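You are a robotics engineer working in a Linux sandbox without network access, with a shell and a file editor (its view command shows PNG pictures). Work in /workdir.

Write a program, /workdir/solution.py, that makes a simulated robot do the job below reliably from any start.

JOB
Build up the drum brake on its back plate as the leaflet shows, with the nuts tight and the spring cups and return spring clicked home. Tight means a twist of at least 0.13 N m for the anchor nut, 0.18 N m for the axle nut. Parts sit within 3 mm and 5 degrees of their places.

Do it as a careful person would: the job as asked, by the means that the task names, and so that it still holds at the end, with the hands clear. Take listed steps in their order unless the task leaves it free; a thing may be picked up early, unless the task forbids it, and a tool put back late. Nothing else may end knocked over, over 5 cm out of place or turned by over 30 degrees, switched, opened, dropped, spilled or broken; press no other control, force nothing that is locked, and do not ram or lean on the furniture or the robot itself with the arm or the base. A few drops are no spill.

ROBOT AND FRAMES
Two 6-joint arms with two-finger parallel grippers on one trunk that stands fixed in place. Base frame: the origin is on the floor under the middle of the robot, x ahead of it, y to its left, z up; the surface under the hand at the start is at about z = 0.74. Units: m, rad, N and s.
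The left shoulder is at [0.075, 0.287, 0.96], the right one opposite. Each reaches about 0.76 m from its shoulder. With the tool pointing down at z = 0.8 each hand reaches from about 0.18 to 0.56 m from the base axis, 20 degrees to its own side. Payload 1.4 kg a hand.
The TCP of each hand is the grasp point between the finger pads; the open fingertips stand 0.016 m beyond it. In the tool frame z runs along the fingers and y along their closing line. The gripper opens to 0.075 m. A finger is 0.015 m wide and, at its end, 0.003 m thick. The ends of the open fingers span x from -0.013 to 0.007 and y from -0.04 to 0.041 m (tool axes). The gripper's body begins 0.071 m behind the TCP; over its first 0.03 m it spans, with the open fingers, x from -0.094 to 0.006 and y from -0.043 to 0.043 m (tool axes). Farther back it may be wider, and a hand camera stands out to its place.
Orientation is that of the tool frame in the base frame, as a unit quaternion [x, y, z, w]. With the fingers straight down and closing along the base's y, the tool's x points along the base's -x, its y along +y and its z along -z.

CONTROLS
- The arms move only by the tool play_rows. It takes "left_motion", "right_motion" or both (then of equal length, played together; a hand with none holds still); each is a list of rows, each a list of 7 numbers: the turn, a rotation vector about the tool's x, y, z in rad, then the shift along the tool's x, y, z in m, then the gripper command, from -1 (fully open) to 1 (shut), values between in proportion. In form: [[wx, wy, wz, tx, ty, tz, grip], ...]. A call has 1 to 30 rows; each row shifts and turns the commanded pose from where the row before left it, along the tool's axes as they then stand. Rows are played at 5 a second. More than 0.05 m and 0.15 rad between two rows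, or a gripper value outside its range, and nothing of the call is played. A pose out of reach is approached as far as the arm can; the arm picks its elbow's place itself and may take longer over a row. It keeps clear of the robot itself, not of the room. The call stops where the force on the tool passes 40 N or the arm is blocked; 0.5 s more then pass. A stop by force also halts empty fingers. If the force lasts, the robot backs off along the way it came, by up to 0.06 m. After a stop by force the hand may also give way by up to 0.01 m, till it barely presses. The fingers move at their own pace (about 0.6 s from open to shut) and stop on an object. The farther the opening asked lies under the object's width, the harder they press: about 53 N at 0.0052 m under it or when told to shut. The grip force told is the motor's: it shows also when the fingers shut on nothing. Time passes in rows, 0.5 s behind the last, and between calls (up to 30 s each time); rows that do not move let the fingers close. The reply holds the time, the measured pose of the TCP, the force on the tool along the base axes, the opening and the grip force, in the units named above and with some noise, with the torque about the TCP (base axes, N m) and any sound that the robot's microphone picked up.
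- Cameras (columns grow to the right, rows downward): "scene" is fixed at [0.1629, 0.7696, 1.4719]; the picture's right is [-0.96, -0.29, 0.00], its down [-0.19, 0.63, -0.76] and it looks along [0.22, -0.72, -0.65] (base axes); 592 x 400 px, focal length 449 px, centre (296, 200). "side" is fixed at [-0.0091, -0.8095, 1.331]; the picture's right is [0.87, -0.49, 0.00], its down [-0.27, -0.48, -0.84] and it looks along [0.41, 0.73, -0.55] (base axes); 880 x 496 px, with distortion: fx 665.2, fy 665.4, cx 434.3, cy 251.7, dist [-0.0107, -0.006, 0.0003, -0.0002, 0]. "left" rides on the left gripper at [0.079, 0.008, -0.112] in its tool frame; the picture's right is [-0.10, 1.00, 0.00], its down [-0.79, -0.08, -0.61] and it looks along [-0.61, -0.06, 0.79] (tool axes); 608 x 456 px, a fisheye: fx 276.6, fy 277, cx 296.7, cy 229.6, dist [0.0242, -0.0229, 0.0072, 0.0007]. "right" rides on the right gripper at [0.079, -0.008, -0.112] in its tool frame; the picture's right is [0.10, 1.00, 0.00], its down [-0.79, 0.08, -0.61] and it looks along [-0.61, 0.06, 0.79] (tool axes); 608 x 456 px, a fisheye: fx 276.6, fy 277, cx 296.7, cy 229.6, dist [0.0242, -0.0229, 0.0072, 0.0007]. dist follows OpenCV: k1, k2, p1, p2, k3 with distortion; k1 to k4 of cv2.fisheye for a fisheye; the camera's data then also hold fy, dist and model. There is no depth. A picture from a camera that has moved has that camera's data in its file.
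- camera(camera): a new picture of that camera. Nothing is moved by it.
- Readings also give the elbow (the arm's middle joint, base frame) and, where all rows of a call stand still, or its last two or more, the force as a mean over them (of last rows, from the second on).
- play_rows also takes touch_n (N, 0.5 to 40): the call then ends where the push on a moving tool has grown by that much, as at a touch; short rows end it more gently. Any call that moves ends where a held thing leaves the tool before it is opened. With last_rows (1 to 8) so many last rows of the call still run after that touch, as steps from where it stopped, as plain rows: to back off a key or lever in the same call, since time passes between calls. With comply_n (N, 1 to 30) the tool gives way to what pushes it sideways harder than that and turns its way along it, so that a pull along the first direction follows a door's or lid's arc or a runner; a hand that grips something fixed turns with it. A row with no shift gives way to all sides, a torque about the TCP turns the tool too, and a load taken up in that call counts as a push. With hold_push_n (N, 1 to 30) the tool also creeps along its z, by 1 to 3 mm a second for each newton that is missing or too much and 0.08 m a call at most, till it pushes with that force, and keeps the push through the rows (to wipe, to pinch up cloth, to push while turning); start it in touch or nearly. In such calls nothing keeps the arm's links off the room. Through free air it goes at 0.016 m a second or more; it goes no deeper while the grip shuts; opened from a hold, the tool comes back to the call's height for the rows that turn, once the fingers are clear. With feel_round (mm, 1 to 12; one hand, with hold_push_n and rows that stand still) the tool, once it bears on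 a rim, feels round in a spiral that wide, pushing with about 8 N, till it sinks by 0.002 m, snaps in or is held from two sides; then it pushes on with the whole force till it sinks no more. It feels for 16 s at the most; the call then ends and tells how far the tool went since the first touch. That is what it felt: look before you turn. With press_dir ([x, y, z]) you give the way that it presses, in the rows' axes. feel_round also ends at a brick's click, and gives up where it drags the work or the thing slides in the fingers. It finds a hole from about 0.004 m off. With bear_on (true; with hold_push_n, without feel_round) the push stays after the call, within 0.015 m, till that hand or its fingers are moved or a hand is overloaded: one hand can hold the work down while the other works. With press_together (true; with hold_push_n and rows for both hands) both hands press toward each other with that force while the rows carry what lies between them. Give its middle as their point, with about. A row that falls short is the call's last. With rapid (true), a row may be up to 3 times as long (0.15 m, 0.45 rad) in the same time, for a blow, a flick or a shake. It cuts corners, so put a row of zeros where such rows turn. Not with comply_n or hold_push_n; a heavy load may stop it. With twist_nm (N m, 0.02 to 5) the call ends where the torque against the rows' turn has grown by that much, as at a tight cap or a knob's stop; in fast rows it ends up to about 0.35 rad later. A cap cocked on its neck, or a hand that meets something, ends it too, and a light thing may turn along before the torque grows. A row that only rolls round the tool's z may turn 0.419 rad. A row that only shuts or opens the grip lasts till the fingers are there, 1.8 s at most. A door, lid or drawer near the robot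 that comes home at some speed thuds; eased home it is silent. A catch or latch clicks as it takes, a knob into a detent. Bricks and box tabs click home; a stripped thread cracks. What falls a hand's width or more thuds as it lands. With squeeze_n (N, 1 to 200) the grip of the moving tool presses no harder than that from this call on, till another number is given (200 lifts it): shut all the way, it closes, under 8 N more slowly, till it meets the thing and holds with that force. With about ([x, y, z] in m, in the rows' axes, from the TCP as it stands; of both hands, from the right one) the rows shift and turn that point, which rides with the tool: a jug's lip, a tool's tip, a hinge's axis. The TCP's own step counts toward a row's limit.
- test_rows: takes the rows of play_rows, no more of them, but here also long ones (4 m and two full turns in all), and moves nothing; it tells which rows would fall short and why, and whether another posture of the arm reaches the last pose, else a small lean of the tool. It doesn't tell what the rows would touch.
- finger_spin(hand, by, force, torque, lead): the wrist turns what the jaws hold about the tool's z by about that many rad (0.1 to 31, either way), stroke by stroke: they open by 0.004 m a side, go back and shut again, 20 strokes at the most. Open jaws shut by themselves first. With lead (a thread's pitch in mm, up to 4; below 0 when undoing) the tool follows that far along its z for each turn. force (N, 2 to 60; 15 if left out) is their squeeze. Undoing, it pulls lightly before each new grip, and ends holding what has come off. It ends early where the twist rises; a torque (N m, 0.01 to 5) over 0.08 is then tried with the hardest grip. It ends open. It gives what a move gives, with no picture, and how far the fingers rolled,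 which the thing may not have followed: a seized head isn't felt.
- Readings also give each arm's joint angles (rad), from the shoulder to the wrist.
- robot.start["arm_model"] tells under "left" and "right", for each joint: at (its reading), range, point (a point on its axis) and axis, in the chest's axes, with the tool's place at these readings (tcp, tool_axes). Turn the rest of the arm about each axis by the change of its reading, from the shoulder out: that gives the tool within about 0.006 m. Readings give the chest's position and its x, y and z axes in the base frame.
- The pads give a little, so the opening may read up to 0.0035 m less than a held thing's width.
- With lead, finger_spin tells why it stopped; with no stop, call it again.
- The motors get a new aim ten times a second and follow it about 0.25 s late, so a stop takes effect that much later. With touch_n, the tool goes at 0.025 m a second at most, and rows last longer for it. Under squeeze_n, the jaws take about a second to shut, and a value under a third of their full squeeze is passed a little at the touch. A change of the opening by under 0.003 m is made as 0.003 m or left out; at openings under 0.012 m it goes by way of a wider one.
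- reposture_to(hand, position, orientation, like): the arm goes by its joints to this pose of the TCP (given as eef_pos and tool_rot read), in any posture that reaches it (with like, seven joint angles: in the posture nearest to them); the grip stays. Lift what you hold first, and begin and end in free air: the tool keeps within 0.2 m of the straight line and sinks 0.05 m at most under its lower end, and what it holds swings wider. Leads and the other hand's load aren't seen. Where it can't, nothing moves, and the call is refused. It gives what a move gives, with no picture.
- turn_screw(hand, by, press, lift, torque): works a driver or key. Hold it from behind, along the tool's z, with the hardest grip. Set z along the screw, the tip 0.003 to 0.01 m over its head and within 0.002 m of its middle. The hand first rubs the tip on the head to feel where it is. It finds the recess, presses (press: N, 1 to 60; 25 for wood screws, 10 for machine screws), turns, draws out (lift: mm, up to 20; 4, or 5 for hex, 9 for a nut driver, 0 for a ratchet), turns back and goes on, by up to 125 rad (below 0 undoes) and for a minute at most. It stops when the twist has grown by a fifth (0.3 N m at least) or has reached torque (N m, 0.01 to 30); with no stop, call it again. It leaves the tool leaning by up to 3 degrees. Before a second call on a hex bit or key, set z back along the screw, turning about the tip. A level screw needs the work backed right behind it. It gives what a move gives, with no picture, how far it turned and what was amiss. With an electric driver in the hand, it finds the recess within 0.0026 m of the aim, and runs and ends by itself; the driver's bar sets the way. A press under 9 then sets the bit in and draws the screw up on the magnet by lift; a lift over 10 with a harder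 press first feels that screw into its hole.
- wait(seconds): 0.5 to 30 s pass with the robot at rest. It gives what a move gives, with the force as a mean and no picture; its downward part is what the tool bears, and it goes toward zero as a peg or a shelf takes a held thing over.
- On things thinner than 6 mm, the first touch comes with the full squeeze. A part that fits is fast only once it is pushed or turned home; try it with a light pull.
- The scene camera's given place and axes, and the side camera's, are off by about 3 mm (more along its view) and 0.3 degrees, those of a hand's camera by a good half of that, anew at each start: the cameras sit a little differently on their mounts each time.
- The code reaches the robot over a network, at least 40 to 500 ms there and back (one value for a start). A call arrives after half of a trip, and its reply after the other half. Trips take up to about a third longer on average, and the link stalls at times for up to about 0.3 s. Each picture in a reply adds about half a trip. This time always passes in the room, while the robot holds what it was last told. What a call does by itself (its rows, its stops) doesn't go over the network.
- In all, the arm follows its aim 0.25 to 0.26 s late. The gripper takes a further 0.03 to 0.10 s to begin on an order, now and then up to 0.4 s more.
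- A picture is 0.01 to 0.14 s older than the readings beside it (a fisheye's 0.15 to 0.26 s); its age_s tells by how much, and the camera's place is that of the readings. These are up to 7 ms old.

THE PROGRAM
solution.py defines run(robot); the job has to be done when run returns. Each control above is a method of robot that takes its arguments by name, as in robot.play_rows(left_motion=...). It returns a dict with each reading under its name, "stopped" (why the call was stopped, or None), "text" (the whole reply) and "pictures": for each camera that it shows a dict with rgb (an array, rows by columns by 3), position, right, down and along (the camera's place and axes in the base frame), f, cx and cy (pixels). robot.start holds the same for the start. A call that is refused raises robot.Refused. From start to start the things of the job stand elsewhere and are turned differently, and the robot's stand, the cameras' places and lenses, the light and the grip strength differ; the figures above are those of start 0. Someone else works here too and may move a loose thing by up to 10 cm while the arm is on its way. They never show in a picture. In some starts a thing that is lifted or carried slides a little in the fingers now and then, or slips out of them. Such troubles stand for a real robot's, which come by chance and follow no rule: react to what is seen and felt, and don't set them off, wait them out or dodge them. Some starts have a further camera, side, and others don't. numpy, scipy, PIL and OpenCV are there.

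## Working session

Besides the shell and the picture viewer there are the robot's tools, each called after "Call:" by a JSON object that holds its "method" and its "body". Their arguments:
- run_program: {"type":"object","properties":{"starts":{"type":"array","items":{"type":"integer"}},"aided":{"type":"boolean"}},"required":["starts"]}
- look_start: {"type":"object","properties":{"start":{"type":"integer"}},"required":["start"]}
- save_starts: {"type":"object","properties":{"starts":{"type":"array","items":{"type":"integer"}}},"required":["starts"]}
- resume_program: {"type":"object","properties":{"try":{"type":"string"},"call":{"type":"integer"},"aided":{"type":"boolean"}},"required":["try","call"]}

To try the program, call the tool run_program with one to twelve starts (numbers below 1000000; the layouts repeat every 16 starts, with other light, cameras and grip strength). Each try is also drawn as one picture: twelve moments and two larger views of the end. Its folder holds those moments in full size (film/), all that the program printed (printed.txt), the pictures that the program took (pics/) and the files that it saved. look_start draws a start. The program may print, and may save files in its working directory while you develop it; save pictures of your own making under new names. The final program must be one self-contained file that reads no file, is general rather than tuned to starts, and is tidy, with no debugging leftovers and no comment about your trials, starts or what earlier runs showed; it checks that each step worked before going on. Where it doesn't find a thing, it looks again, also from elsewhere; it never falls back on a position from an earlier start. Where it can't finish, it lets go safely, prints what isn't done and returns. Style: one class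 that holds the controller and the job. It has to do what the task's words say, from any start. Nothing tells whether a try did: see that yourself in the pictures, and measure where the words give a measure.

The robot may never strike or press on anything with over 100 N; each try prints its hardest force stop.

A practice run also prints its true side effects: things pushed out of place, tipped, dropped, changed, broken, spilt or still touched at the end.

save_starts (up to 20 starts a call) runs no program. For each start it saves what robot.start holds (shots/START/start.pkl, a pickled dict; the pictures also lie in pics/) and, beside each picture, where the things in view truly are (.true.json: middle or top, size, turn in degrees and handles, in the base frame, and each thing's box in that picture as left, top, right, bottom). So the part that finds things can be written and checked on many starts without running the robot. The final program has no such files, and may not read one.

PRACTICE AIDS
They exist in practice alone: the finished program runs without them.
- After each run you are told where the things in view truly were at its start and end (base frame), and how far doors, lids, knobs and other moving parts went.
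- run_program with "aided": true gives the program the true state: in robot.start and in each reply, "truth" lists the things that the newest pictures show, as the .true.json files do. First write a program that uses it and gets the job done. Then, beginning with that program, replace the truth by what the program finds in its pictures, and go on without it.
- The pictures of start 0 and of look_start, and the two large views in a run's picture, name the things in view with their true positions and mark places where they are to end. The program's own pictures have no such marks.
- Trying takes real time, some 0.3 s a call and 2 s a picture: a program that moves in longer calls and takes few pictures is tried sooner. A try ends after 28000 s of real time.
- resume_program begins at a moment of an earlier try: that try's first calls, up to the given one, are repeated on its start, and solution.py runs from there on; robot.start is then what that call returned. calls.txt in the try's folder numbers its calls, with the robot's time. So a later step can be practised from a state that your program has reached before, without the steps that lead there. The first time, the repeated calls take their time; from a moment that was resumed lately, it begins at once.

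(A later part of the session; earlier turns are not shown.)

Call:
{"method": "run_program", "body": {"starts": [48,49,51,52,53,54,57,58,59,61,62,63], "aided": true}}

```text
start 48: the program ran to its end; ended at 823 s after 369 calls; force stops 1, the hardest at 40 N; side effects: none; picture: runs/019_start48/film.png
truly, at the start (base frame, m): anchor bush middle [0.504, 0.201, 0.762], turned -19.0 degrees; left trailer brakeshoe middle [0.464, 0.313, 0.769], turned -90.0 degrees; cam roller middle [0.361, 0.126, 0.751], turned 5.0 degrees; blue steady spring middle [0.43, 0.175, 0.759], turned -90.0 degrees; anchor bush middle [0.513, -0.274, 0.762], turned 94.0 degrees; right trailer brakeshoe middle [0.465, -0.363, 0.769], turned -90.0 degrees; cam roller middle [0.548, -0.254, 0.759], turned 8.0 degrees; blue steady spring middle [0.43, -0.225, 0.759], turned -90.0 degrees; flanged cam bush middle [0.441, 0.405, 0.75], turned -48.0 degrees; brake camshaft middle [0.465, 0.27, 0.777], turned -90.0 degrees; anchor link middle [0.322, 0.193, 0.762], turned -90.0 degrees; alloy hub middle [0.274, -0.383, 0.778], turned -166.0 degrees; black axle washer middle [0.295, -0.24, 0.762], turned -90.0 degrees; spring cup middle [0.295, 0.355, 0.756], turned 170.0 degrees; anchor nut middle [0.231, -0.068, 0.745], turned -168.0 degrees; spring cup middle [0.52, -0.161, 0.744], turned 62.0 degrees
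truly, at the end (base frame, m): anchor bush middle [0.504, 0.201, 0.762], turned -19.0 degrees; left trailer brakeshoe middle [0.464, 0.313, 0.769], turned -90.0 degrees; cam roller middle [0.361, 0.126, 0.751], turned 5.0 degrees; blue steady spring middle [0.43, 0.175, 0.759], turned -90.0 degrees; anchor bush middle [0.513, -0.274, 0.762], turned 94.0 degrees; right trailer brakeshoe middle [0.465, -0.363, 0.769], turned -90.0 degrees; cam roller middle [0.548, -0.254, 0.759], turned 8.0 degrees; blue steady spring middle [0.43, -0.225, 0.759], turned -90.0 degrees; flanged cam bush middle [0.441, 0.405, 0.75], turned -48.0 degrees; brake camshaft middle [0.465, 0.27, 0.777], turned -90.0 degrees; anchor link middle [0.322, 0.193, 0.762], turned -90.0 degrees; alloy hub middle [0.274, -0.383, 0.778], turned -166.0 degrees; black axle washer middle [0.295, -0.24, 0.762], turned -90.0 degrees; spring cup middle [0.295, 0.355, 0.756], turned 170.0 degrees; anchor nut middle [0.231, -0.068, 0.745], turned -168.0 degrees; spring cup middle [0.405, 0.063, 0.828], turned 28.0 degrees

start 49: the program ran to its end; ended at 674 s after 332 calls; force stops 0; side effects: right nut is still touched; picture: runs/019_start49/film.png
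truly, at the start (base frame, m): anchor bush middle [0.274, 0.209, 0.75], turned -126.0 degrees; left trailer brakeshoe middle [0.582, 0.321, 0.763], turned -132.0 degrees; cam roller middle [0.513, 0.123, 0.747], turned 142.0 degrees; blue steady spring middle [0.48, 0.175, 0.759], turned -90.0 degrees; anchor bush middle [0.304, -0.116, 0.75], turned 6.0 degrees; right trailer brakeshoe middle [0.515, -0.363, 0.769], turned -90.0 degrees; cam roller middle [0.261, -0.298, 0.747], turned 74.0 degrees; blue steady spring middle [0.48, -0.225, 0.759], turned -90.0 degrees; flanged cam bush middle [0.371, 0.441, 0.75], turned 110.0 degrees; brake camshaft middle [0.435, 0.399, 0.765], turned -55.0 degrees; anchor link middle [0.372, 0.193, 0.762], turned -90.0 degrees; alloy hub middle [0.345, -0.365, 0.778], turned -90.0 degrees; black axle washer middle [0.345, -0.24, 0.762], turned -90.0 degrees; spring cup middle [0.438, 0.139, 0.756], turned -113.0 degrees; anchor nut middle [0.299, 0.087, 0.745], turned 20.0 degrees; spring cup middle [0.333, -0.199, 0.756], turned 175.0 degrees
truly, at the end (base frame, m): anchor bush middle [0.274, 0.209, 0.75], turned -126.0 degrees; left trailer brakeshoe middle [0.582, 0.321, 0.763], turned -132.0 degrees; cam roller middle [0.513, 0.123, 0.747], turned 142.0 degrees; blue steady spring middle [0.48, 0.175, 0.759], turned -90.0 degrees; anchor bush middle [0.304, -0.116, 0.75], turned 6.0 degrees; right trailer brakeshoe middle [0.515, -0.363, 0.769], turned -90.0 degrees; cam roller middle [0.261, -0.298, 0.747], turned 74.0 degrees; blue steady spring middle [0.48, -0.225, 0.759], turned -90.0 degrees; flanged cam bush middle [0.371, 0.441, 0.75], turned 110.0 degrees; brake camshaft middle [0.435, 0.399, 0.765], turned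 -55.0 degrees; anchor link middle [0.372, 0.193, 0.762], turned -90.0 degrees; alloy hub middle [0.345, -0.365, 0.778], turned -90.0 degrees; black axle washer middle [0.345, -0.24, 0.762], turned -90.0 degrees; spring cup middle [0.438, 0.139, 0.756], turned -113.0 degrees; anchor nut middle [0.299, 0.087, 0.745], turned 20.0 degrees; spring cup middle [0.333, -0.199, 0.756], turned 175.0 degrees

start 51: the program ran to its end; ended at 841 s after 394 calls; force stops 0; side effects: left cup is still touched; picture: runs/019_start51/film.png
truly, at the start (base frame, m): anchor bush middle [0.266, 0.177, 0.75], turned -144.0 degrees; left trailer brakeshoe middle [0.529, 0.269, 0.77], turned -40.0 degrees; cam roller middle [0.401, 0.21, 0.759], turned -104.0 degrees; blue steady spring middle [0.48, 0.125, 0.759], turned -90.0 degrees; anchor bush middle [0.517, -0.248, 0.762], turned -102.0 degrees; right trailer brakeshoe middle [0.503, -0.415, 0.769], turned -92.0 degrees; cam roller middle [0.586, -0.332, 0.759], turned -105.0 degrees; blue steady spring middle [0.474, -0.276, 0.759], turned -92.0 degrees; flanged cam bush middle [0.28, 0.07, 0.75], turned -28.0 degrees; brake camshaft middle [0.384, 0.354, 0.765], turned 26.0 degrees; anchor link middle [0.372, 0.143, 0.762], turned -90.0 degrees; alloy hub middle [0.334, -0.41, 0.778], turned -92.0 degrees; black axle washer middle [0.338, -0.286, 0.762], turned -92.0 degrees; spring cup middle [0.577, 0.119, 0.756], turned -174.0 degrees; anchor nut middle [0.429, 0.07, 0.748], turned -179.0 degrees; spring cup middle [0.294, -0.144, 0.744], turned 41.0 degrees
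truly, at the end (base frame, m): anchor bush middle [0.266, 0.177, 0.75], turned -144.0 degrees; left trailer brakeshoe middle [0.529, 0.269, 0.77], turned -40.0 degrees; cam roller middle [0.401, 0.21, 0.759], turned -104.0 degrees; blue steady spring middle [0.48, 0.125, 0.759], turned -90.0 degrees; anchor bush middle [0.517, -0.248, 0.762], turned -102.0 degrees; right trailer brakeshoe middle [0.503, -0.415, 0.769], turned -92.0 degrees; cam roller middle [0.586, -0.332, 0.759], turned -105.0 degrees; blue steady spring middle [0.474, -0.276, 0.759], turned -92.0 degrees; flanged cam bush middle [0.344, 0.022, 0.75], turned -29.0 degrees; brake camshaft middle [0.384, 0.354, 0.765], turned 26.0 degrees; anchor link middle [0.372, 0.143, 0.762], turned -90.0 degrees; alloy hub middle [0.334, -0.41, 0.778], turned -92.0 degrees; black axle washer middle [0.338, -0.286, 0.762], turned -92.0 degrees; spring cup middle [0.463, -0.166, 0.84], turned -119.0 degrees; anchor nut middle [0.429, 0.07, 0.748], turned -179.0 degrees; spring cup middle [0.455, -0.163, 0.828], turned -14.0 degrees

start 52: the program ran to its end; ended at 777 s after 354 calls; force stops 0; side effects: none; picture: runs/019_start52/film.png
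truly, at the start (base frame, m): anchor bush middle [0.415, 0.129, 0.75], turned -57.0 degrees; left trailer brakeshoe middle [0.664, 0.263, 0.769], turned -90.0 degrees; cam roller middle [0.675, 0.132, 0.759], turned -53.0 degrees; blue steady spring middle [0.63, 0.125, 0.759], turned -90.0 degrees; anchor bush middle [0.45, -0.264, 0.762], turned -2.0 degrees; right trailer brakeshoe middle [0.665, -0.413, 0.769], turned -90.0 degrees; cam roller middle [0.56, -0.274, 0.759], turned 68.0 degrees; blue steady spring middle [0.63, -0.275, 0.759], turned -90.0 degrees; flanged cam bush middle [0.537, 0.369, 0.75], turned -179.0 degrees; brake camshaft middle [0.424, 0.211, 0.765], turned 180.0 degrees; anchor link middle [0.522, 0.143, 0.762], turned -90.0 degrees; alloy hub middle [0.462, -0.431, 0.778], turned -136.0 degrees; black axle washer middle [0.495, -0.29, 0.762], turned -90.0 degrees; spring cup middle [0.726, 0.154, 0.756], turned 157.0 degrees; anchor nut middle [0.415, 0.252, 0.745], turned -91.0 degrees; spring cup middle [0.449, -0.16, 0.744], turned -22.0 degrees
truly, at the end (base frame, m): anchor bush middle [0.415, 0.129, 0.75], turned -57.0 degrees; left trailer brakeshoe middle [0.664, 0.263, 0.769], turned -90.0 degrees; cam roller middle [0.675, 0.132, 0.759], turned -53.0 degrees; blue steady spring middle [0.63, 0.125, 0.759], turned -90.0 degrees; anchor bush middle [0.45, -0.264, 0.762], turned -2.0 degrees; right trailer brakeshoe middle [0.665, -0.413, 0.769], turned -90.0 degrees; cam roller middle [0.56, -0.274, 0.759], turned 68.0 degrees; blue steady spring middle [0.63, -0.275, 0.759], turned -90.0 degrees; flanged cam bush middle [0.537, 0.369, 0.75], turned -179.0 degrees; brake camshaft middle [0.424, 0.211, 0.765], turned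 180.0 degrees; anchor link middle [0.522, 0.143, 0.762], turned -90.0 degrees; alloy hub middle [0.462, -0.431, 0.778], turned -136.0 degrees; black axle washer middle [0.495, -0.29, 0.762], turned -90.0 degrees; spring cup middle [0.726, 0.154, 0.756], turned 157.0 degrees; anchor nut middle [0.415, 0.252, 0.745], turned -91.0 degrees; spring cup middle [0.449, -0.16, 0.744], turned -22.0 degrees

start 53: the program ran to its end; ended at 707 s after 325 calls; force stops 1, the hardest at 40 N; side effects: left nut is still touched; picture: runs/019_start53/film.png
truly, at the start (base frame, m): anchor bush middle [0.587, 0.166, 0.762], turned -86.0 degrees; left trailer brakeshoe middle [0.564, 0.263, 0.769], turned -90.0 degrees; cam roller middle [0.593, 0.128, 0.759], turned -55.0 degrees; blue steady spring middle [0.53, 0.125, 0.759], turned -90.0 degrees; anchor bush middle [0.419, -0.217, 0.749], turned 2.0 degrees; right trailer brakeshoe middle [0.56, -0.412, 0.769], turned -88.0 degrees; cam roller middle [0.69, -0.326, 0.747], turned -80.0 degrees; blue steady spring middle [0.521, -0.275, 0.759], turned -88.0 degrees; flanged cam bush middle [0.501, 0.361, 0.75], turned 171.0 degrees; brake camshaft middle [0.496, 0.069, 0.765], turned 53.0 degrees; anchor link middle [0.422, 0.143, 0.762], turned -90.0 degrees; alloy hub middle [0.391, -0.419, 0.778], turned -88.0 degrees; black axle washer middle [0.387, -0.294, 0.762], turned -88.0 degrees; spring cup middle [0.349, 0.044, 0.744], turned -157.0 degrees; anchor nut middle [0.346, -0.022, 0.745], turned 30.0 degrees; spring cup middle [0.436, -0.273, 0.756], turned -175.0 degrees
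truly, at the end (base frame, m): anchor bush middle [0.587, 0.166, 0.762], turned -86.0 degrees; left trailer brakeshoe middle [0.564, 0.263, 0.769], turned -90.0 degrees; cam roller middle [0.593, 0.128, 0.759], turned -55.0 degrees; blue steady spring middle [0.53, 0.125, 0.759], turned -90.0 degrees; anchor bush middle [0.419, -0.217, 0.749], turned 2.0 degrees; right trailer brakeshoe middle [0.56, -0.412, 0.769], turned -88.0 degrees; cam roller middle [0.69, -0.326, 0.747], turned -80.0 degrees; blue steady spring middle [0.521, -0.275, 0.759], turned -88.0 degrees; flanged cam bush middle [0.501, 0.361, 0.75], turned 171.0 degrees; brake camshaft middle [0.496, 0.069, 0.765], turned 53.0 degrees; anchor link middle [0.422, 0.143, 0.762], turned -90.0 degrees; alloy hub middle [0.391, -0.419, 0.778], turned -88.0 degrees; black axle washer middle [0.387, -0.294, 0.762], turned -88.0 degrees; spring cup middle [0.349, 0.044, 0.744], turned -157.0 degrees; anchor nut middle [0.429, -0.048, 0.837], turned 0.0 degrees; spring cup middle [0.436, -0.273, 0.756], turned -175.0 degrees

start 54: the program ran to its end; ended at 792 s after 379 calls; force stops 1, the hardest at 60 N; side effects: left cup is still touched; picture: runs/019_start54/film.png
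truly, at the start (base frame, m): anchor bush middle [0.499, 0.175, 0.762], turned 105.0 degrees; left trailer brakeshoe middle [0.514, 0.263, 0.769], turned -90.0 degrees; cam roller middle [0.635, 0.276, 0.747], turned 171.0 degrees; blue steady spring middle [0.48, 0.125, 0.759], turned -90.0 degrees; anchor bush middle [0.589, -0.314, 0.762], turned -4.0 degrees; right trailer brakeshoe middle [0.502, -0.424, 0.769], turned -91.0 degrees; cam roller middle [0.348, -0.246, 0.759], turned 71.0 degrees; blue steady spring middle [0.47, -0.285, 0.759], turned -91.0 degrees; flanged cam bush middle [0.367, 0.342, 0.75], turned 95.0 degrees; brake camshaft middle [0.302, -0.001, 0.765], turned 174.0 degrees; anchor link middle [0.372, 0.143, 0.762], turned -90.0 degrees; alloy hub middle [0.312, -0.391, 0.778], turned -160.0 degrees; black axle washer middle [0.335, -0.298, 0.762], turned -91.0 degrees; spring cup middle [0.335, 0.167, 0.756], turned 72.0 degrees; anchor nut middle [0.567, 0.358, 0.745], turned 123.0 degrees; spring cup middle [0.523, -0.225, 0.744], turned 11.0 degrees
truly, at the end (base frame, m): anchor bush middle [0.499, 0.175, 0.762], turned 105.0 degrees; left trailer brakeshoe middle [0.514, 0.263, 0.769], turned -90.0 degrees; cam roller middle [0.635, 0.276, 0.747], turned 171.0 degrees; blue steady spring middle [0.48, 0.125, 0.759], turned -90.0 degrees; anchor bush middle [0.589, -0.314, 0.762], turned -4.0 degrees; right trailer brakeshoe middle [0.502, -0.424, 0.769], turned -91.0 degrees; cam roller middle [0.348, -0.246, 0.759], turned 71.0 degrees; blue steady spring middle [0.47, -0.285, 0.759], turned -91.0 degrees; flanged cam bush middle [0.367, 0.342, 0.75], turned 95.0 degrees; brake camshaft middle [0.302, -0.001, 0.765], turned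 174.0 degrees; anchor link middle [0.372, 0.143, 0.762], turned -90.0 degrees; alloy hub middle [0.312, -0.391, 0.778], turned -160.0 degrees; black axle washer middle [0.335, -0.298, 0.762], turned -91.0 degrees; spring cup middle [0.318, 0.077, 0.862], turned 147.0 degrees; anchor nut middle [0.567, 0.358, 0.745], turned 123.0 degrees; spring cup middle [0.434, -0.217, 0.744], turned 11.0 degrees

start 57: the program ran to its end; ended at 788 s after 386 calls; force stops 0; side effects: none; picture: runs/019_start57/film.png
truly, at the start (base frame, m): anchor bush middle [0.614, 0.165, 0.749], turned 0.0 degrees; left trailer brakeshoe middle [0.564, 0.363, 0.769], turned -90.0 degrees; cam roller middle [0.559, 0.277, 0.759], turned -83.0 degrees; blue steady spring middle [0.53, 0.225, 0.759], turned -90.0 degrees; anchor bush middle [0.518, -0.11, 0.749], turned 0.0 degrees; right trailer brakeshoe middle [0.565, -0.313, 0.769], turned -90.0 degrees; cam roller middle [0.631, -0.114, 0.75], turned 1.0 degrees; blue steady spring middle [0.53, -0.175, 0.759], turned -90.0 degrees; flanged cam bush middle [0.346, 0.168, 0.75], turned 76.0 degrees; brake camshaft middle [0.578, 0.462, 0.765], turned -147.0 degrees; anchor link middle [0.422, 0.243, 0.762], turned -90.0 degrees; alloy hub middle [0.395, -0.315, 0.778], turned -90.0 degrees; black axle washer middle [0.395, -0.19, 0.762], turned -90.0 degrees; spring cup middle [0.363, 0.333, 0.756], turned 177.0 degrees; anchor nut middle [0.51, 0.462, 0.745], turned 92.0 degrees; spring cup middle [0.312, -0.281, 0.744], turned 172.0 degrees
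truly, at the end (base frame, m): anchor bush middle [0.614, 0.165, 0.749], turned 0.0 degrees; left trailer brakeshoe middle [0.564, 0.363, 0.769], turned -90.0 degrees; cam roller middle [0.559, 0.277, 0.759], turned -83.0 degrees; blue steady spring middle [0.53, 0.225, 0.759], turned -90.0 degrees; anchor bush middle [0.518, -0.11, 0.749], turned 0.0 degrees; right trailer brakeshoe middle [0.565, -0.313, 0.769], turned -90.0 degrees; cam roller middle [0.631, -0.114, 0.75], turned 1.0 degrees; blue steady spring middle [0.53, -0.175, 0.759], turned -90.0 degrees; flanged cam bush middle [0.346, 0.168, 0.75], turned 76.0 degrees; brake camshaft middle [0.578, 0.462, 0.765], turned -147.0 degrees; anchor link middle [0.422, 0.243, 0.762], turned -90.0 degrees; alloy hub middle [0.395, -0.315, 0.778], turned -90.0 degrees; black axle washer middle [0.395, -0.19, 0.762], turned -90.0 degrees; spring cup middle [0.363, 0.333, 0.756], turned 177.0 degrees; anchor nut middle [0.51, 0.462, 0.745], turned 92.0 degrees; spring cup middle [0.505, -0.063, 0.828], turned 46.0 degrees

start 58: the program ran to its end; ended at 800 s after 386 calls; force stops 1, the hardest at 40 N; side effects: right cup is still touched; picture: runs/019_start58/film.png
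truly, at the start (base frame, m): anchor bush middle [0.406, -0.029, 0.75], turned 171.0 degrees; left trailer brakeshoe middle [0.601, 0.261, 0.769], turned -90.0 degrees; cam roller middle [0.626, 0.345, 0.747], turned -113.0 degrees; blue steady spring middle [0.565, 0.123, 0.759], turned -90.0 degrees; anchor bush middle [0.603, -0.327, 0.762], turned 99.0 degrees; right trailer brakeshoe middle [0.611, -0.407, 0.769], turned -89.0 degrees; cam roller middle [0.516, -0.268, 0.759], turned 39.0 degrees; blue steady spring middle [0.575, -0.269, 0.759], turned -89.0 degrees; flanged cam bush middle [0.436, 0.273, 0.762], turned -127.0 degrees; brake camshaft middle [0.674, 0.116, 0.777], turned -167.0 degrees; anchor link middle [0.457, 0.142, 0.762], turned -90.0 degrees; alloy hub middle [0.442, -0.41, 0.778], turned -89.0 degrees; black axle washer middle [0.441, -0.285, 0.762], turned -89.0 degrees; spring cup middle [0.444, 0.382, 0.744], turned 74.0 degrees; anchor nut middle [0.372, -0.018, 0.745], turned -6.0 degrees; spring cup middle [0.381, -0.093, 0.744], turned 112.0 degrees
truly, at the end (base frame, m): anchor bush middle [0.406, -0.029, 0.75], turned 171.0 degrees; left trailer brakeshoe middle [0.601, 0.261, 0.769], turned -90.0 degrees; cam roller middle [0.626, 0.345, 0.747], turned -113.0 degrees; blue steady spring middle [0.565, 0.123, 0.759], turned -90.0 degrees; anchor bush middle [0.603, -0.327, 0.762], turned 99.0 degrees; right trailer brakeshoe middle [0.611, -0.407, 0.769], turned -89.0 degrees; cam roller middle [0.516, -0.268, 0.759], turned 39.0 degrees; blue steady spring middle [0.575, -0.269, 0.759], turned -89.0 degrees; flanged cam bush middle [0.436, 0.273, 0.762], turned -127.0 degrees; brake camshaft middle [0.674, 0.116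, 0.777], turned -167.0 degrees; anchor link middle [0.457, 0.142, 0.762], turned -90.0 degrees; alloy hub middle [0.442, -0.41, 0.778], turned -89.0 degrees; black axle washer middle [0.441, -0.285, 0.762], turned -89.0 degrees; spring cup middle [0.444, 0.382, 0.744], turned 74.0 degrees; anchor nut middle [0.372, -0.018, 0.745], turned -6.0 degrees; spring cup middle [0.555, 0.013, 0.828], turned 118.0 degrees

start 59: the program ran to its end; ended at 833 s after 375 calls; force stops 0; side effects: left cup is still touched; picture: runs/019_start59/film.png
truly, at the start (base frame, m): anchor bush middle [0.355, 0.203, 0.75], turned 155.0 degrees; left trailer brakeshoe middle [0.556, 0.433, 0.769], turned -88.0 degrees; cam roller middle [0.591, 0.228, 0.747], turned -49.0 degrees; blue steady spring middle [0.526, 0.294, 0.759], turned -88.0 degrees; anchor bush middle [0.466, -0.157, 0.762], turned 143.0 degrees; right trailer brakeshoe middle [0.554, -0.263, 0.769], turned -92.0 degrees; cam roller middle [0.379, -0.086, 0.759], turned 44.0 degrees; blue steady spring middle [0.525, -0.124, 0.759], turned -92.0 degrees; flanged cam bush middle [0.398, 0.533, 0.75], turned -16.0 degrees; brake camshaft middle [0.558, 0.39, 0.777], turned -88.0 degrees; anchor link middle [0.417, 0.309, 0.762], turned -88.0 degrees; alloy hub middle [0.348, -0.243, 0.778], turned 175.0 degrees; black axle washer middle [0.389, -0.134, 0.762], turned -92.0 degrees; spring cup middle [0.354, 0.134, 0.744], turned 85.0 degrees; anchor nut middle [0.388, 0.392, 0.757], turned 48.0 degrees; spring cup middle [0.428, -0.3, 0.756], turned -46.0 degrees
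truly, at the end (base frame, m): anchor bush middle [0.355, 0.203, 0.75], turned 155.0 degrees; left trailer brakeshoe middle [0.556, 0.433, 0.769], turned -88.0 degrees; cam roller middle [0.591, 0.228, 0.747], turned -49.0 degrees; blue steady spring middle [0.526, 0.294, 0.759], turned -88.0 degrees; anchor bush middle [0.466, -0.157, 0.762], turned 143.0 degrees; right trailer brakeshoe middle [0.554, -0.263, 0.769], turned -92.0 degrees; cam roller middle [0.379, -0.086, 0.759], turned 44.0 degrees; blue steady spring middle [0.525, -0.124, 0.759], turned -92.0 degrees; flanged cam bush middle [0.398, 0.533, 0.75], turned -16.0 degrees; brake camshaft middle [0.558, 0.39, 0.777], turned -88.0 degrees; anchor link middle [0.417, 0.309, 0.762], turned -88.0 degrees; alloy hub middle [0.348, -0.243, 0.778], turned 175.0 degrees; black axle washer middle [0.389, -0.134, 0.762], turned -92.0 degrees; spring cup middle [0.269, -0.15, 0.862], turned 105.0 degrees; anchor nut middle [0.388, 0.392, 0.757], turned 48.0 degrees; spring cup middle [0.428, -0.3, 0.756], turned -46.0 degrees

start 61: the program ran to its end; ended at 637 s after 330 calls; force stops 4, the hardest at 40 N; side effects: left nut is still touched; picture: runs/019_start61/film.png
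truly, at the start (base frame, m): anchor bush middle [0.474, 0.373, 0.762], turned 146.0 degrees; left trailer brakeshoe middle [0.614, 0.313, 0.769], turned -90.0 degrees; cam roller middle [0.744, 0.299, 0.747], turned 73.0 degrees; blue steady spring middle [0.58, 0.175, 0.759], turned -90.0 degrees; anchor bush middle [0.369, -0.175, 0.75], turned 96.0 degrees; right trailer brakeshoe middle [0.614, -0.363, 0.769], turned -90.0 degrees; cam roller middle [0.664, -0.255, 0.759], turned 179.0 degrees; blue steady spring middle [0.58, -0.225, 0.759], turned -90.0 degrees; flanged cam bush middle [0.414, 0.085, 0.75], turned -1.0 degrees; brake camshaft middle [0.482, 0.282, 0.777], turned -116.0 degrees; anchor link middle [0.472, 0.193, 0.762], turned -90.0 degrees; alloy hub middle [0.407, -0.385, 0.778], turned -53.0 degrees; black axle washer middle [0.445, -0.24, 0.762], turned -90.0 degrees; spring cup middle [0.619, 0.228, 0.756], turned -105.0 degrees; anchor nut middle [0.407, 0.446, 0.745], turned -132.0 degrees; spring cup middle [0.384, -0.024, 0.744], turned -14.0 degrees
truly, at the end (base frame, m): anchor bush middle [0.474, 0.373, 0.762], turned 146.0 degrees; left trailer brakeshoe middle [0.614, 0.313, 0.769], turned -90.0 degrees; cam roller middle [0.744, 0.299, 0.747], turned 73.0 degrees; blue steady spring middle [0.58, 0.175, 0.759], turned -90.0 degrees; anchor bush middle [0.369, -0.175, 0.75], turned 96.0 degrees; right trailer brakeshoe middle [0.614, -0.363, 0.769], turned -90.0 degrees; cam roller middle [0.664, -0.255, 0.759], turned 179.0 degrees; blue steady spring middle [0.58, -0.225, 0.759], turned -90.0 degrees; flanged cam bush middle [0.414, 0.085, 0.75], turned -1.0 degrees; brake camshaft middle [0.482, 0.282, 0.777], turned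 -116.0 degrees; anchor link middle [0.472, 0.193, 0.762], turned -90.0 degrees; alloy hub middle [0.407, -0.385, 0.778], turned -53.0 degrees; black axle washer middle [0.445, -0.24, 0.762], turned -90.0 degrees; spring cup middle [0.619, 0.228, 0.756], turned -105.0 degrees; anchor nut middle [0.473, 0.0, 0.829], turned 179.0 degrees; spring cup middle [0.384, -0.024, 0.744], turned -14.0 degrees

start 62: the program ran to its end; ended at 818 s after 369 calls; force stops 0; side effects: right cup is still touched; picture: runs/019_start62/film.png
truly, at the start (base frame, m): anchor bush middle [0.489, 0.346, 0.749], turned -180.0 degrees; left trailer brakeshoe middle [0.614, 0.263, 0.769], turned -90.0 degrees; cam roller middle [0.662, 0.17, 0.759], turned 86.0 degrees; blue steady spring middle [0.58, 0.125, 0.759], turned -90.0 degrees; anchor bush middle [0.41, -0.256, 0.762], turned -145.0 degrees; right trailer brakeshoe middle [0.595, -0.426, 0.769], turned -90.0 degrees; cam roller middle [0.484, -0.258, 0.759], turned 108.0 degrees; blue steady spring middle [0.56, -0.288, 0.759], turned -90.0 degrees; flanged cam bush middle [0.611, 0.368, 0.75], turned 161.0 degrees; brake camshaft middle [0.478, 0.387, 0.765], turned 117.0 degrees; anchor link middle [0.472, 0.143, 0.762], turned -90.0 degrees; alloy hub middle [0.425, -0.429, 0.778], turned -90.0 degrees; black axle washer middle [0.425, -0.304, 0.762], turned -90.0 degrees; spring cup middle [0.403, 0.193, 0.756], turned 156.0 degrees; anchor nut middle [0.751, 0.287, 0.745], turned 18.0 degrees; spring cup middle [0.394, -0.151, 0.744], turned -121.0 degrees
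truly, at the end (base frame, m): anchor bush middle [0.489, 0.346, 0.749], turned -180.0 degrees; left trailer brakeshoe middle [0.614, 0.263, 0.769], turned -90.0 degrees; cam roller middle [0.662, 0.17, 0.759], turned 86.0 degrees; blue steady spring middle [0.58, 0.125, 0.759], turned -90.0 degrees; anchor bush middle [0.41, -0.256, 0.762], turned -145.0 degrees; right trailer brakeshoe middle [0.595, -0.426, 0.769], turned -90.0 degrees; cam roller middle [0.484, -0.258, 0.759], turned 108.0 degrees; blue steady spring middle [0.56, -0.288, 0.759], turned -90.0 degrees; flanged cam bush middle [0.611, 0.368, 0.75], turned 161.0 degrees; brake camshaft middle [0.478, 0.387, 0.765], turned 117.0 degrees; anchor link middle [0.472, 0.143, 0.762], turned -90.0 degrees; alloy hub middle [0.425, -0.429, 0.778], turned -90.0 degrees; black axle washer middle [0.425, -0.304, 0.762], turned -90.0 degrees; spring cup middle [0.403, 0.193, 0.756], turned 156.0 degrees; anchor nut middle [0.751, 0.287, 0.745], turned 18.0 degrees; spring cup middle [0.559, 0.004, 0.838], turned -88.0 degrees

start 63: the program ran to its end; ended at 706 s after 339 calls; force stops 0; side effects: left nut is still touched; picture: runs/019_start63/film.png
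truly, at the start (base frame, m): anchor bush middle [0.266, 0.094, 0.75], turned -78.0 degrees; left trailer brakeshoe middle [0.514, 0.363, 0.769], turned -90.0 degrees; cam roller middle [0.616, 0.28, 0.759], turned 93.0 degrees; blue steady spring middle [0.48, 0.225, 0.759], turned -90.0 degrees; anchor bush middle [0.393, -0.184, 0.762], turned -13.0 degrees; right trailer brakeshoe middle [0.515, -0.313, 0.769], turned -90.0 degrees; cam roller middle [0.414, -0.138, 0.759], turned 120.0 degrees; blue steady spring middle [0.48, -0.175, 0.759], turned -90.0 degrees; flanged cam bush middle [0.371, 0.308, 0.762], turned -91.0 degrees; brake camshaft middle [0.412, 0.463, 0.765], turned 130.0 degrees; anchor link middle [0.372, 0.243, 0.762], turned -90.0 degrees; alloy hub middle [0.345, -0.315, 0.778], turned -90.0 degrees; black axle washer middle [0.345, -0.19, 0.762], turned -90.0 degrees; spring cup middle [0.322, 0.5, 0.744], turned 3.0 degrees; anchor nut middle [0.53, 0.21, 0.757], turned -11.0 degrees; spring cup middle [0.506, -0.121, 0.744], turned 6.0 degrees
truly, at the end (base frame, m): anchor bush middle [0.266, 0.094, 0.75], turned -78.0 degrees; left trailer brakeshoe middle [0.514, 0.363, 0.769], turned -90.0 degrees; cam roller middle [0.616, 0.28, 0.759], turned 93.0 degrees; blue steady spring middle [0.48, 0.225, 0.759], turned -90.0 degrees; anchor bush middle [0.393, -0.184, 0.762], turned -13.0 degrees; right trailer brakeshoe middle [0.515, -0.313, 0.769], turned -90.0 degrees; cam roller middle [0.414, -0.138, 0.759], turned 120.0 degrees; blue steady spring middle [0.48, -0.175, 0.759], turned -90.0 degrees; flanged cam bush middle [0.371, 0.308, 0.762], turned -91.0 degrees; brake camshaft middle [0.412, 0.463, 0.765], turned 130.0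 degrees; anchor link middle [0.372, 0.243, 0.762], turned -90.0 degrees; alloy hub middle [0.345, -0.315, 0.778], turned -90.0 degrees; black axle washer middle [0.345, -0.19, 0.762], turned -90.0 degrees; spring cup middle [0.322, 0.5, 0.744], turned 3.0 degrees; anchor nut middle [0.367, 0.058, 0.841], turned -90.0 degrees; spring cup middle [0.506, -0.121, 0.744], turned 6.0 degrees
```

```bash
cd /workdir; cat > tmp/t71.py <<'E'
import re,glob,numpy as np,collections
res=collections.defaultdict(list)
for f in sorted(glob.glob('/workdir/runs/%s_*/log.txt'%__import__('sys').argv[1])):
    row=''
    for l in open(f):
        if 'TRIAL' not in l: continue
        w=l.split(); kind,style=w[4],w[5]; A=[np.array([float(x) for x in m.split()]) for m in re.findall(r'\[([-0-9. e]*)\]',l)]
        err,way,hov,b,tb,c,tc=A[:7]
        row+=' %s%.0f:%s/%s'%(style[:2],np.hypot(*err)*2,'%.0f'%b[2],'%.0f'%c[2])+('(%.0f)'%tc[2] if len(tc) else '')+('!' if np.hypot(*c[:2])>5 else '')+('*' if 'heard' in l else '')
    print(f[18:25],kind,row)
E
python tmp/t71.py 019; grep -h TRIAL runs/019_start48/log.txt | head -12 | cut -d' ' -f5- | cut -c1-220; grep -h -E "RELEASED|heard" runs/019*/log.txt | cut -c1-160 | tail -20; grep -c pop runs/019*/replies.txt
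```

```text
start48 cup  wo0:-6/-8(-1)* st0:-6/-6(-1) ha0:5/-2(3) le0:-2/-2(6)! sw0:0/1(6)! wo3:-6/-8(-1)* st3:-7/-6(-1) ha3:-5/-5(0) le3:-3/-7(-1)* sw3:-4/-5(-1) wo5:1/-1(4)! st5:1/1(6) ha5:-5/-5(0) le5:-2/-6(-1)* wo0:-4/-1(-1) wo0:-1/27(-1) wo0:-3/-3(-1)! wo0:-3/-3(-1)!
start49 nut  wo0:-3/-3 st0:-4/-4 ha0:-4/-4 le0:-1/-4 sw0:0/-4! wo3:-4/-5 st3:-2/-2 ha3:-1/-1 le3:-2/-2 sw3:-2/-4 wo5:-3/-13! st5:-1/-1 ha5:-2/-2 le5:-2/-2 sw5:-2/-5 wo0:-2/-14! st0:-5/-5 ha0:-5/-5 le0:-2/-5 sw0:-1/-4 wo3:-3/-15! st3:-1/-2
start51 cup  wo0:-5/-6(-1)* st0:-4/-4(-1) ha0:5/1(7)! le0:-3/-5(0) sw0:-1/1(7)! wo3:-5/-14(-9)! st3:-5/-5(0) ha3:1/2(6) le3:-3/-7(-1)* sw3:-3/-4(-1) wo5:31/31(36)! st5:-6/-7(6)! ha5:-6/-5(0) le5:-3/-6(-1)* sw5:-3/-3(-1) wo0:-5/32(-1)! wo0:0/1(8)! wo0:1/2(8)! wo0:1/1(8)! wo0:1/1(8)!
start52 cup 
start53 nut  wo0:0/-15(-3)! st0:-2/-2(9) ha0:0/-3(9) le0:-0/0(12) sw0:-1/-3(9) wo3:-2/-4(9) st3:-0/-3(9) ha3:-3/-3(9) le3:-0/-3(9) sw3:-1/-1(11)! wo5:-0/7(20)! st5:1/1(12)! ha5:-1/-1(12) le5:-1/-0(12) sw5:-2/-17(-4)! wo0:-3/-4(9) st0:-3/-3(9) ha0:-1/-1(12) le0:-1/-1(12)!
start54 cup  wo0:-6/-7(-1)* st0:-4/-4(-1) ha0:-4/-5(-1) le0:-4/-6(0) sw0:-0/-7(-1)* wo3:-5/-3(-1) st3:-3/-3(-1) ha3:-7/-13(-1)* le3:-2/-2(-1) sw3:-2/18(21)!* wo5:-4/-9(-4) st5:-2/-2(1) ha5:1/1(5) le5:2/1(5)! sw5:3/-21(-17)! wo0:-3/-12(-8) wo0:-3/-10(-5) wo0:1/-9(-3)! wo0:-4/7(-1)!* wo0:-3/8!
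start57 cup  wo0:-6/-8(-2)! st0:-6/-6(0) ha0:-6/-6(0) le0:-4/-6(0) sw0:-2/-13(-7) wo3:-6/-0(-1) st3:-2/-2(-1) ha3:-1/-1(6) le3:-0/1(6) sw3:-2/-6(0) wo5:2/-11(-8)! st5:0/0(6) ha5:0/0(6) le5:-2/-5(0) sw5:-1/1(6) wo0:-5/-8(-1)* st0:-6/-5(-1) ha0:7/-4(2)! wo0:-5/-11(-6)! wo0:-6/-10(-4)! wo0:-6/-3(6) wo0:1/-4(0)
start58 cup  wo0:-5/-7(-1)* st0:-5/-5(-1) ha0:-5/-5(-1) le0:-8/-11(-0) sw0:-6/1(6)! wo3:-1/-0(7)! st3:-6/-6(-0) ha3:-5/-5(-0) le3:-3/1(6) sw3:-8/0(6)! wo5:1/-7(-1)* st5:-4/-4(-1) ha5:-5/-5(-1) le5:-0/1(6)! wo0:-5/-7(-1)* wo0:-5/-3(-1) wo0:-4/-4(-1)* wo0:-3/-3(-1)
start59 cup  wo0:-6/-17(-10)! st0:-7/-7(-0) ha0:-1/-1(7) le0:-6/-0(8) sw0:-5/-4(4)! wo3:-6/-6(2)! st3:-6/-7(2) ha3:-4/-7(2) le3:-1/-7(2) sw3:-1/-6(3)! wo5:-7/-11(-1)! st5:1/-9(-0) ha5:-5/-6(-0)! le5:-3/-5(-0) sw5:7/6(12) wo0:6/6(12) st0:6/6(12) ha0:6/6(12) wo0:6/6(12) wo0:6/6(12) wo0:6/-34(-29)! wo0:-17/-19!
start61 nut  wo0:2/2(12)! st0:-2/-2(8) ha0:1/2(11) le0:0/-3(8) sw0:0/1(12) wo3:2/2(11) st3:2/2(11)! ha3:2/2(11) le3:-1/-1(8) sw3:-0/-2(8) wo5:2/2(11)! st5:1/2(11) ha5:2/2(11) le5:-1/-1(8) sw5:-1/1(12) wo0:1/1(11) st0:-1/-1(8) ha0:2/2(11) le0:-1/-2(8) sw0:-2/-1(8)
start62 cup  wo0:-6/-7(-2)* st0:-4/-3(-2) ha0:-4/-4(-2) le0:-8/-4(5)! sw0:-4/1(5)! wo3:-1/-5(-1) st3:-5/-5(-1) ha3:-6/-6(-2) le3:-4/-4(-2) sw3:11/9(11)! wo5:-19/-19(-13) st5:-4/-5(-1) ha5:1/1(5) le5:-5/-6(-1) sw5:-6/-7(-2)* wo0:-4/-2(-2) wo0:-4/-3(-2) wo0:2/-4(-1) wo0:3/2(5)
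start63 nut  wo0:-4/-4(8) st0:-1/-3(8) ha0:-1/-1(11) le0:-1/-1(11) sw0:-2/-2(11)! wo3:-2/-2(11) st3:-2/-4(8) ha3:-2/-2(11) le3:-3/-2(11) sw3:-3/-5(8) wo5:-2/-1(11) st5:-2/-2(11) ha5:-3/-2(11) le5:-3/-2(11) sw5:-9/-16(-3)! wo0:-5/-5(8) st0:-3/-5(8) ha0:-2/-3(11) le0:-4/-3(11) sw0:-4/-15(-1)!
cup wobble err [0 0] way [0.8656 -0.5008] hover [0.6756 -0.4962] touch [0.11 -0.38 -5.88] [-0.30 0.34 0.38 1.00] end [-1.25 -1.31 -8.21] [-0.2961 0.3388 -0.6197 0] ['heard: snap']
cup stir err [-0 0] way [0.8656 -0.5008] hover [-0.1641 -0.109] touch [-0.24 0.42 -5.64] [-0.2961 0.3388 -0.6197 0] end [-0.78 -0.38 -5.77] [-0.2961 0.3388 -0.6197 0] []
cup hard err [0 0] way [0.8656 -0.5008] hover [-1.01 0.04] touch [-0.92 -0.62 5.49] [-1.30 0.34 11.38 1.00] end [-1.16 -0.59 -2.41] [-1.30 0.34 3.38 1.00] []
cup lean err [-0 0] way [0.8656 -0.5008] hover [0.40 1.19] touch [-0.35 1.06 -1.94] [-3.30 3.34 5.38 17.00] end [3.06 -4.25 -1.52] [2.70 -3.66 6.38 2.00] []
cup sweep err [0 -0] way [0.8656 -0.5008] hover [-0.6791 -0.4765] touch [-2.33 1.29 0.05] [-6.30 3.34 4.38 23.00] end [5.34 -2.45 0.97] [3.70 -2.66 6.38 4.00] []
cup wobble err [-1.30 0.75] way [0.8656 -0.5008] hover [-0.3002 0.3334] touch [0.37 -0.60 -5.79] [-0.30 0.34 0.38 3.00] end [-0.42 -0.41 -7.59] [-0.2961 0.3388 -0.6197 0] ['heard: snap']
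cup stir err [-1.13 0.99] way [0.8656 -0.5008] hover [2.23 -1.35] touch [0.96 0.31 -6.72] [-0.2961 0.3388 -0.6197 0] end [0.89 0.47 -6.48] [-0.2961 0.3388 -0.6197 0] []
cup hard err [-1.15 -0.96] way [0.8656 -0.5008] hover [-0.4332 -0.7111] touch [0.92 -2.45 -5.08] [-0.30 0.34 0.38 1.00] end [0.82 -1.75 -5.22] [-0.2961 0.3388 0.3803 0] []
cup lean err [-0.77 -1.29] way [0.8656 -0.5008] hover [0.6113 -0.1644] touch [1.69 -1.08 -3.23] [-1.30 0.34 1.38 17.00] end [0.12 -0.51 -7.35] [-0.2961 0.3388 -0.6197 0] ['heard: snap']
cup sweep err [-0.80 -1.27] way [0.8656 -0.5008] hover [3.75 -2.23] touch [0.05 -2.06 -4.37] [-0.2961 0.3388 -0.6197 0] end [-0.55 0.54 -4.81] [-0.2961 0.3388 -0.6197 0] []
cup wobble err [2.15 1.27] way [0.8656 -0.5008] hover [-1.91 2.53] touch [0.57 4.08 1.41] [0.70 5.34 6.38 1.00] end [7.58 7.24 -1.12] [8.70 9.34 4.38 4.00] []
cup stir err [-2.18 -1.23] way [0.8656 -0.5008] hover [0.35 -1.75] touch [-1.95 -1.05 1.42] [-3.30 -1.66 6.38 2.00] end [-2.20 -1.52 1.18] [-3.30 -1.66 6.38 2.00] []
163 540 1289 TRIAL cup lean err [-0.77 -1.29] way [0.8656 -0.5008] hover [0.6113 -0.1644] touch [1.69 -1.08 -3.23] [-1.30 0.34 1.38 17.00] end [0.12 -0.51 -7.35
203 669 1511 TRIAL cup lean err [0.70 -2.40] way [0.8656 -0.5008] hover [0.5676 -0.1055] touch [2.21 -1.15 -1.94] [-1.30 0.34 2.38 17.00] end [-0.43 -0.52 -5.81
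80 232 743 TRIAL cup wobble err [0 -0] way [0.9661 0.2583] hover [-0.4086 0.9336] touch [0.32 -0.61 -5.10] [0.07 0.30 0.14 2.00] end [-0.02 0.54 -6.12] [0.0711 
143 424 1138 TRIAL cup lean err [1.41 0.51] way [0.9661 0.2583] hover [0.779 0.4603] touch [2.35 0.39 -3.01] [-0.93 0.30 2.14 16.00] end [1.64 -0.17 -6.97] [0.0
183 546 1364 TRIAL cup lean err [2.27 1.04] way [0.9661 0.2583] hover [-0.8482 -0.1858] touch [0.36 0.20 -3.35] [-0.80 0.76 1.14 17.00] end [-0.48 -0.76 -6.40] 
84 243 752 TRIAL cup wobble err [-0 0] way [0.7073 0.707] hover [-0.5269 0.1195] touch [0.37 0.84 -6.32] [0.10 0.76 0.02 1.00] end [-0.16 -0.08 -7.11] [0.1029 -
119 352 987 TRIAL cup sweep err [-0 -0] way [0.7073 0.707] hover [0.3073 -0.0789] touch [-2.64 -2.64 -0.42] [-3.90 -3.24 4.02 21.00] end [-0.45 0.16 -6.93] [0.1
146 437 1146 TRIAL cup hard err [-0.13 -1.49] way [0.7073 0.707] hover [-1.85 0.48] touch [-2.91 0.71 -7.35] [0.10 0.76 4.02 1.00] end [-3.18 1.23 -12.86] [0.10
164 494 1258 TRIAL cup sweep err [-1.44 -0.42] way [0.7073 0.707] hover [2.63 1.10] touch [-0.68 -1.71 -2.20] [0.1029 -0.2405 -0.9808 0] end [-8.94 5.62 18.04] 
255 755 1688 TRIAL cup wobble err [0 0] way [0.7073 0.707] hover [-2.24 1.14] touch [-0.60 0.06 -4.47] [0.10 -0.24 0.02 5.00] end [13.03 -7.83 6.89] [0.1029 -0.
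190 562 1401 TRIAL cup wobble err [0 0] way [-0.2586 0.966] hover [-0.6241 -0.1185] touch [-0.90 0.88 -4.88] [-0.16 -0.42 0.28 1.00] end [-0.14 0.56 -7.92] [-0.
272 781 1744 press 14 True [-0.29 -1.84 -1.83] [-1.20 -0.60 14.90] ['heard: snap']
275 788 1752 RELEASED [-0.1628 -0.4195 -0.7236 0]
276 788 1753 RELEASED [-0.1628 -0.4195 -0.7236 0]
103 305 852 TRIAL cup wobble err [-0 0] way [0.8658 -0.5003] hover [0.1771 -0.6995] touch [-0.44 0.41 -5.21] [-0.75 1.09 -0.07 0.00] end [-0.41 0.74 -6.86] [-0.
180 543 1324 TRIAL cup wobble err [1.75 1.78] way [0.8658 -0.5003] hover [-0.3043 0.1789] touch [0.94 1.98 0.53] [0.25 4.09 5.93 3.00] end [-0.14 -0.36 -6.85] [
214 650 1528 TRIAL cup wobble err [0 0] way [0.8658 -0.5003] hover [-0.4188 -0.5884] touch [-0.28 -0.05 -4.84] [-0.75 1.09 -0.07 0.00] end [-1.28 0.54 -6.81] [-
248 738 1665 TRIAL cup wobble err [0 0] way [0.8658 -0.5003] hover [-1.89 0.80] touch [-1.59 0.88 -3.66] [-0.75 1.09 -0.07 0.00] end [-2.05 2.04 -4.19] [-0.75 1
89 287 783 TRIAL cup wobble err [-0 0] way [0.866 -0.5001] hover [0.11 1.04] touch [-2.02 -1.38 -5.79] [-1.66 0.43 -1.36 0.00] end [-0.73 -1.47 -7.38] [-1.66 0.
206 670 1505 TRIAL cup sweep err [1.51 -1.99] way [0.866 -0.5001] hover [0.1145 -0.2817] touch [0.16 -0.14 -5.96] [-3.66 1.43 -0.36 21.00] end [-1.28 -0.04 -6.6
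runs/019_start48/replies.txt:3
runs/019_start49/replies.txt:0
runs/019_start51/replies.txt:2
runs/019_start52/replies.txt:0
runs/019_start53/replies.txt:0
runs/019_start54/replies.txt:4
runs/019_start57/replies.txt:2
runs/019_start58/replies.txt:2
runs/019_start59/replies.txt:0
runs/019_start61/replies.txt:0
runs/019_start62/replies.txt:3
runs/019_start63/replies.txt:0
```

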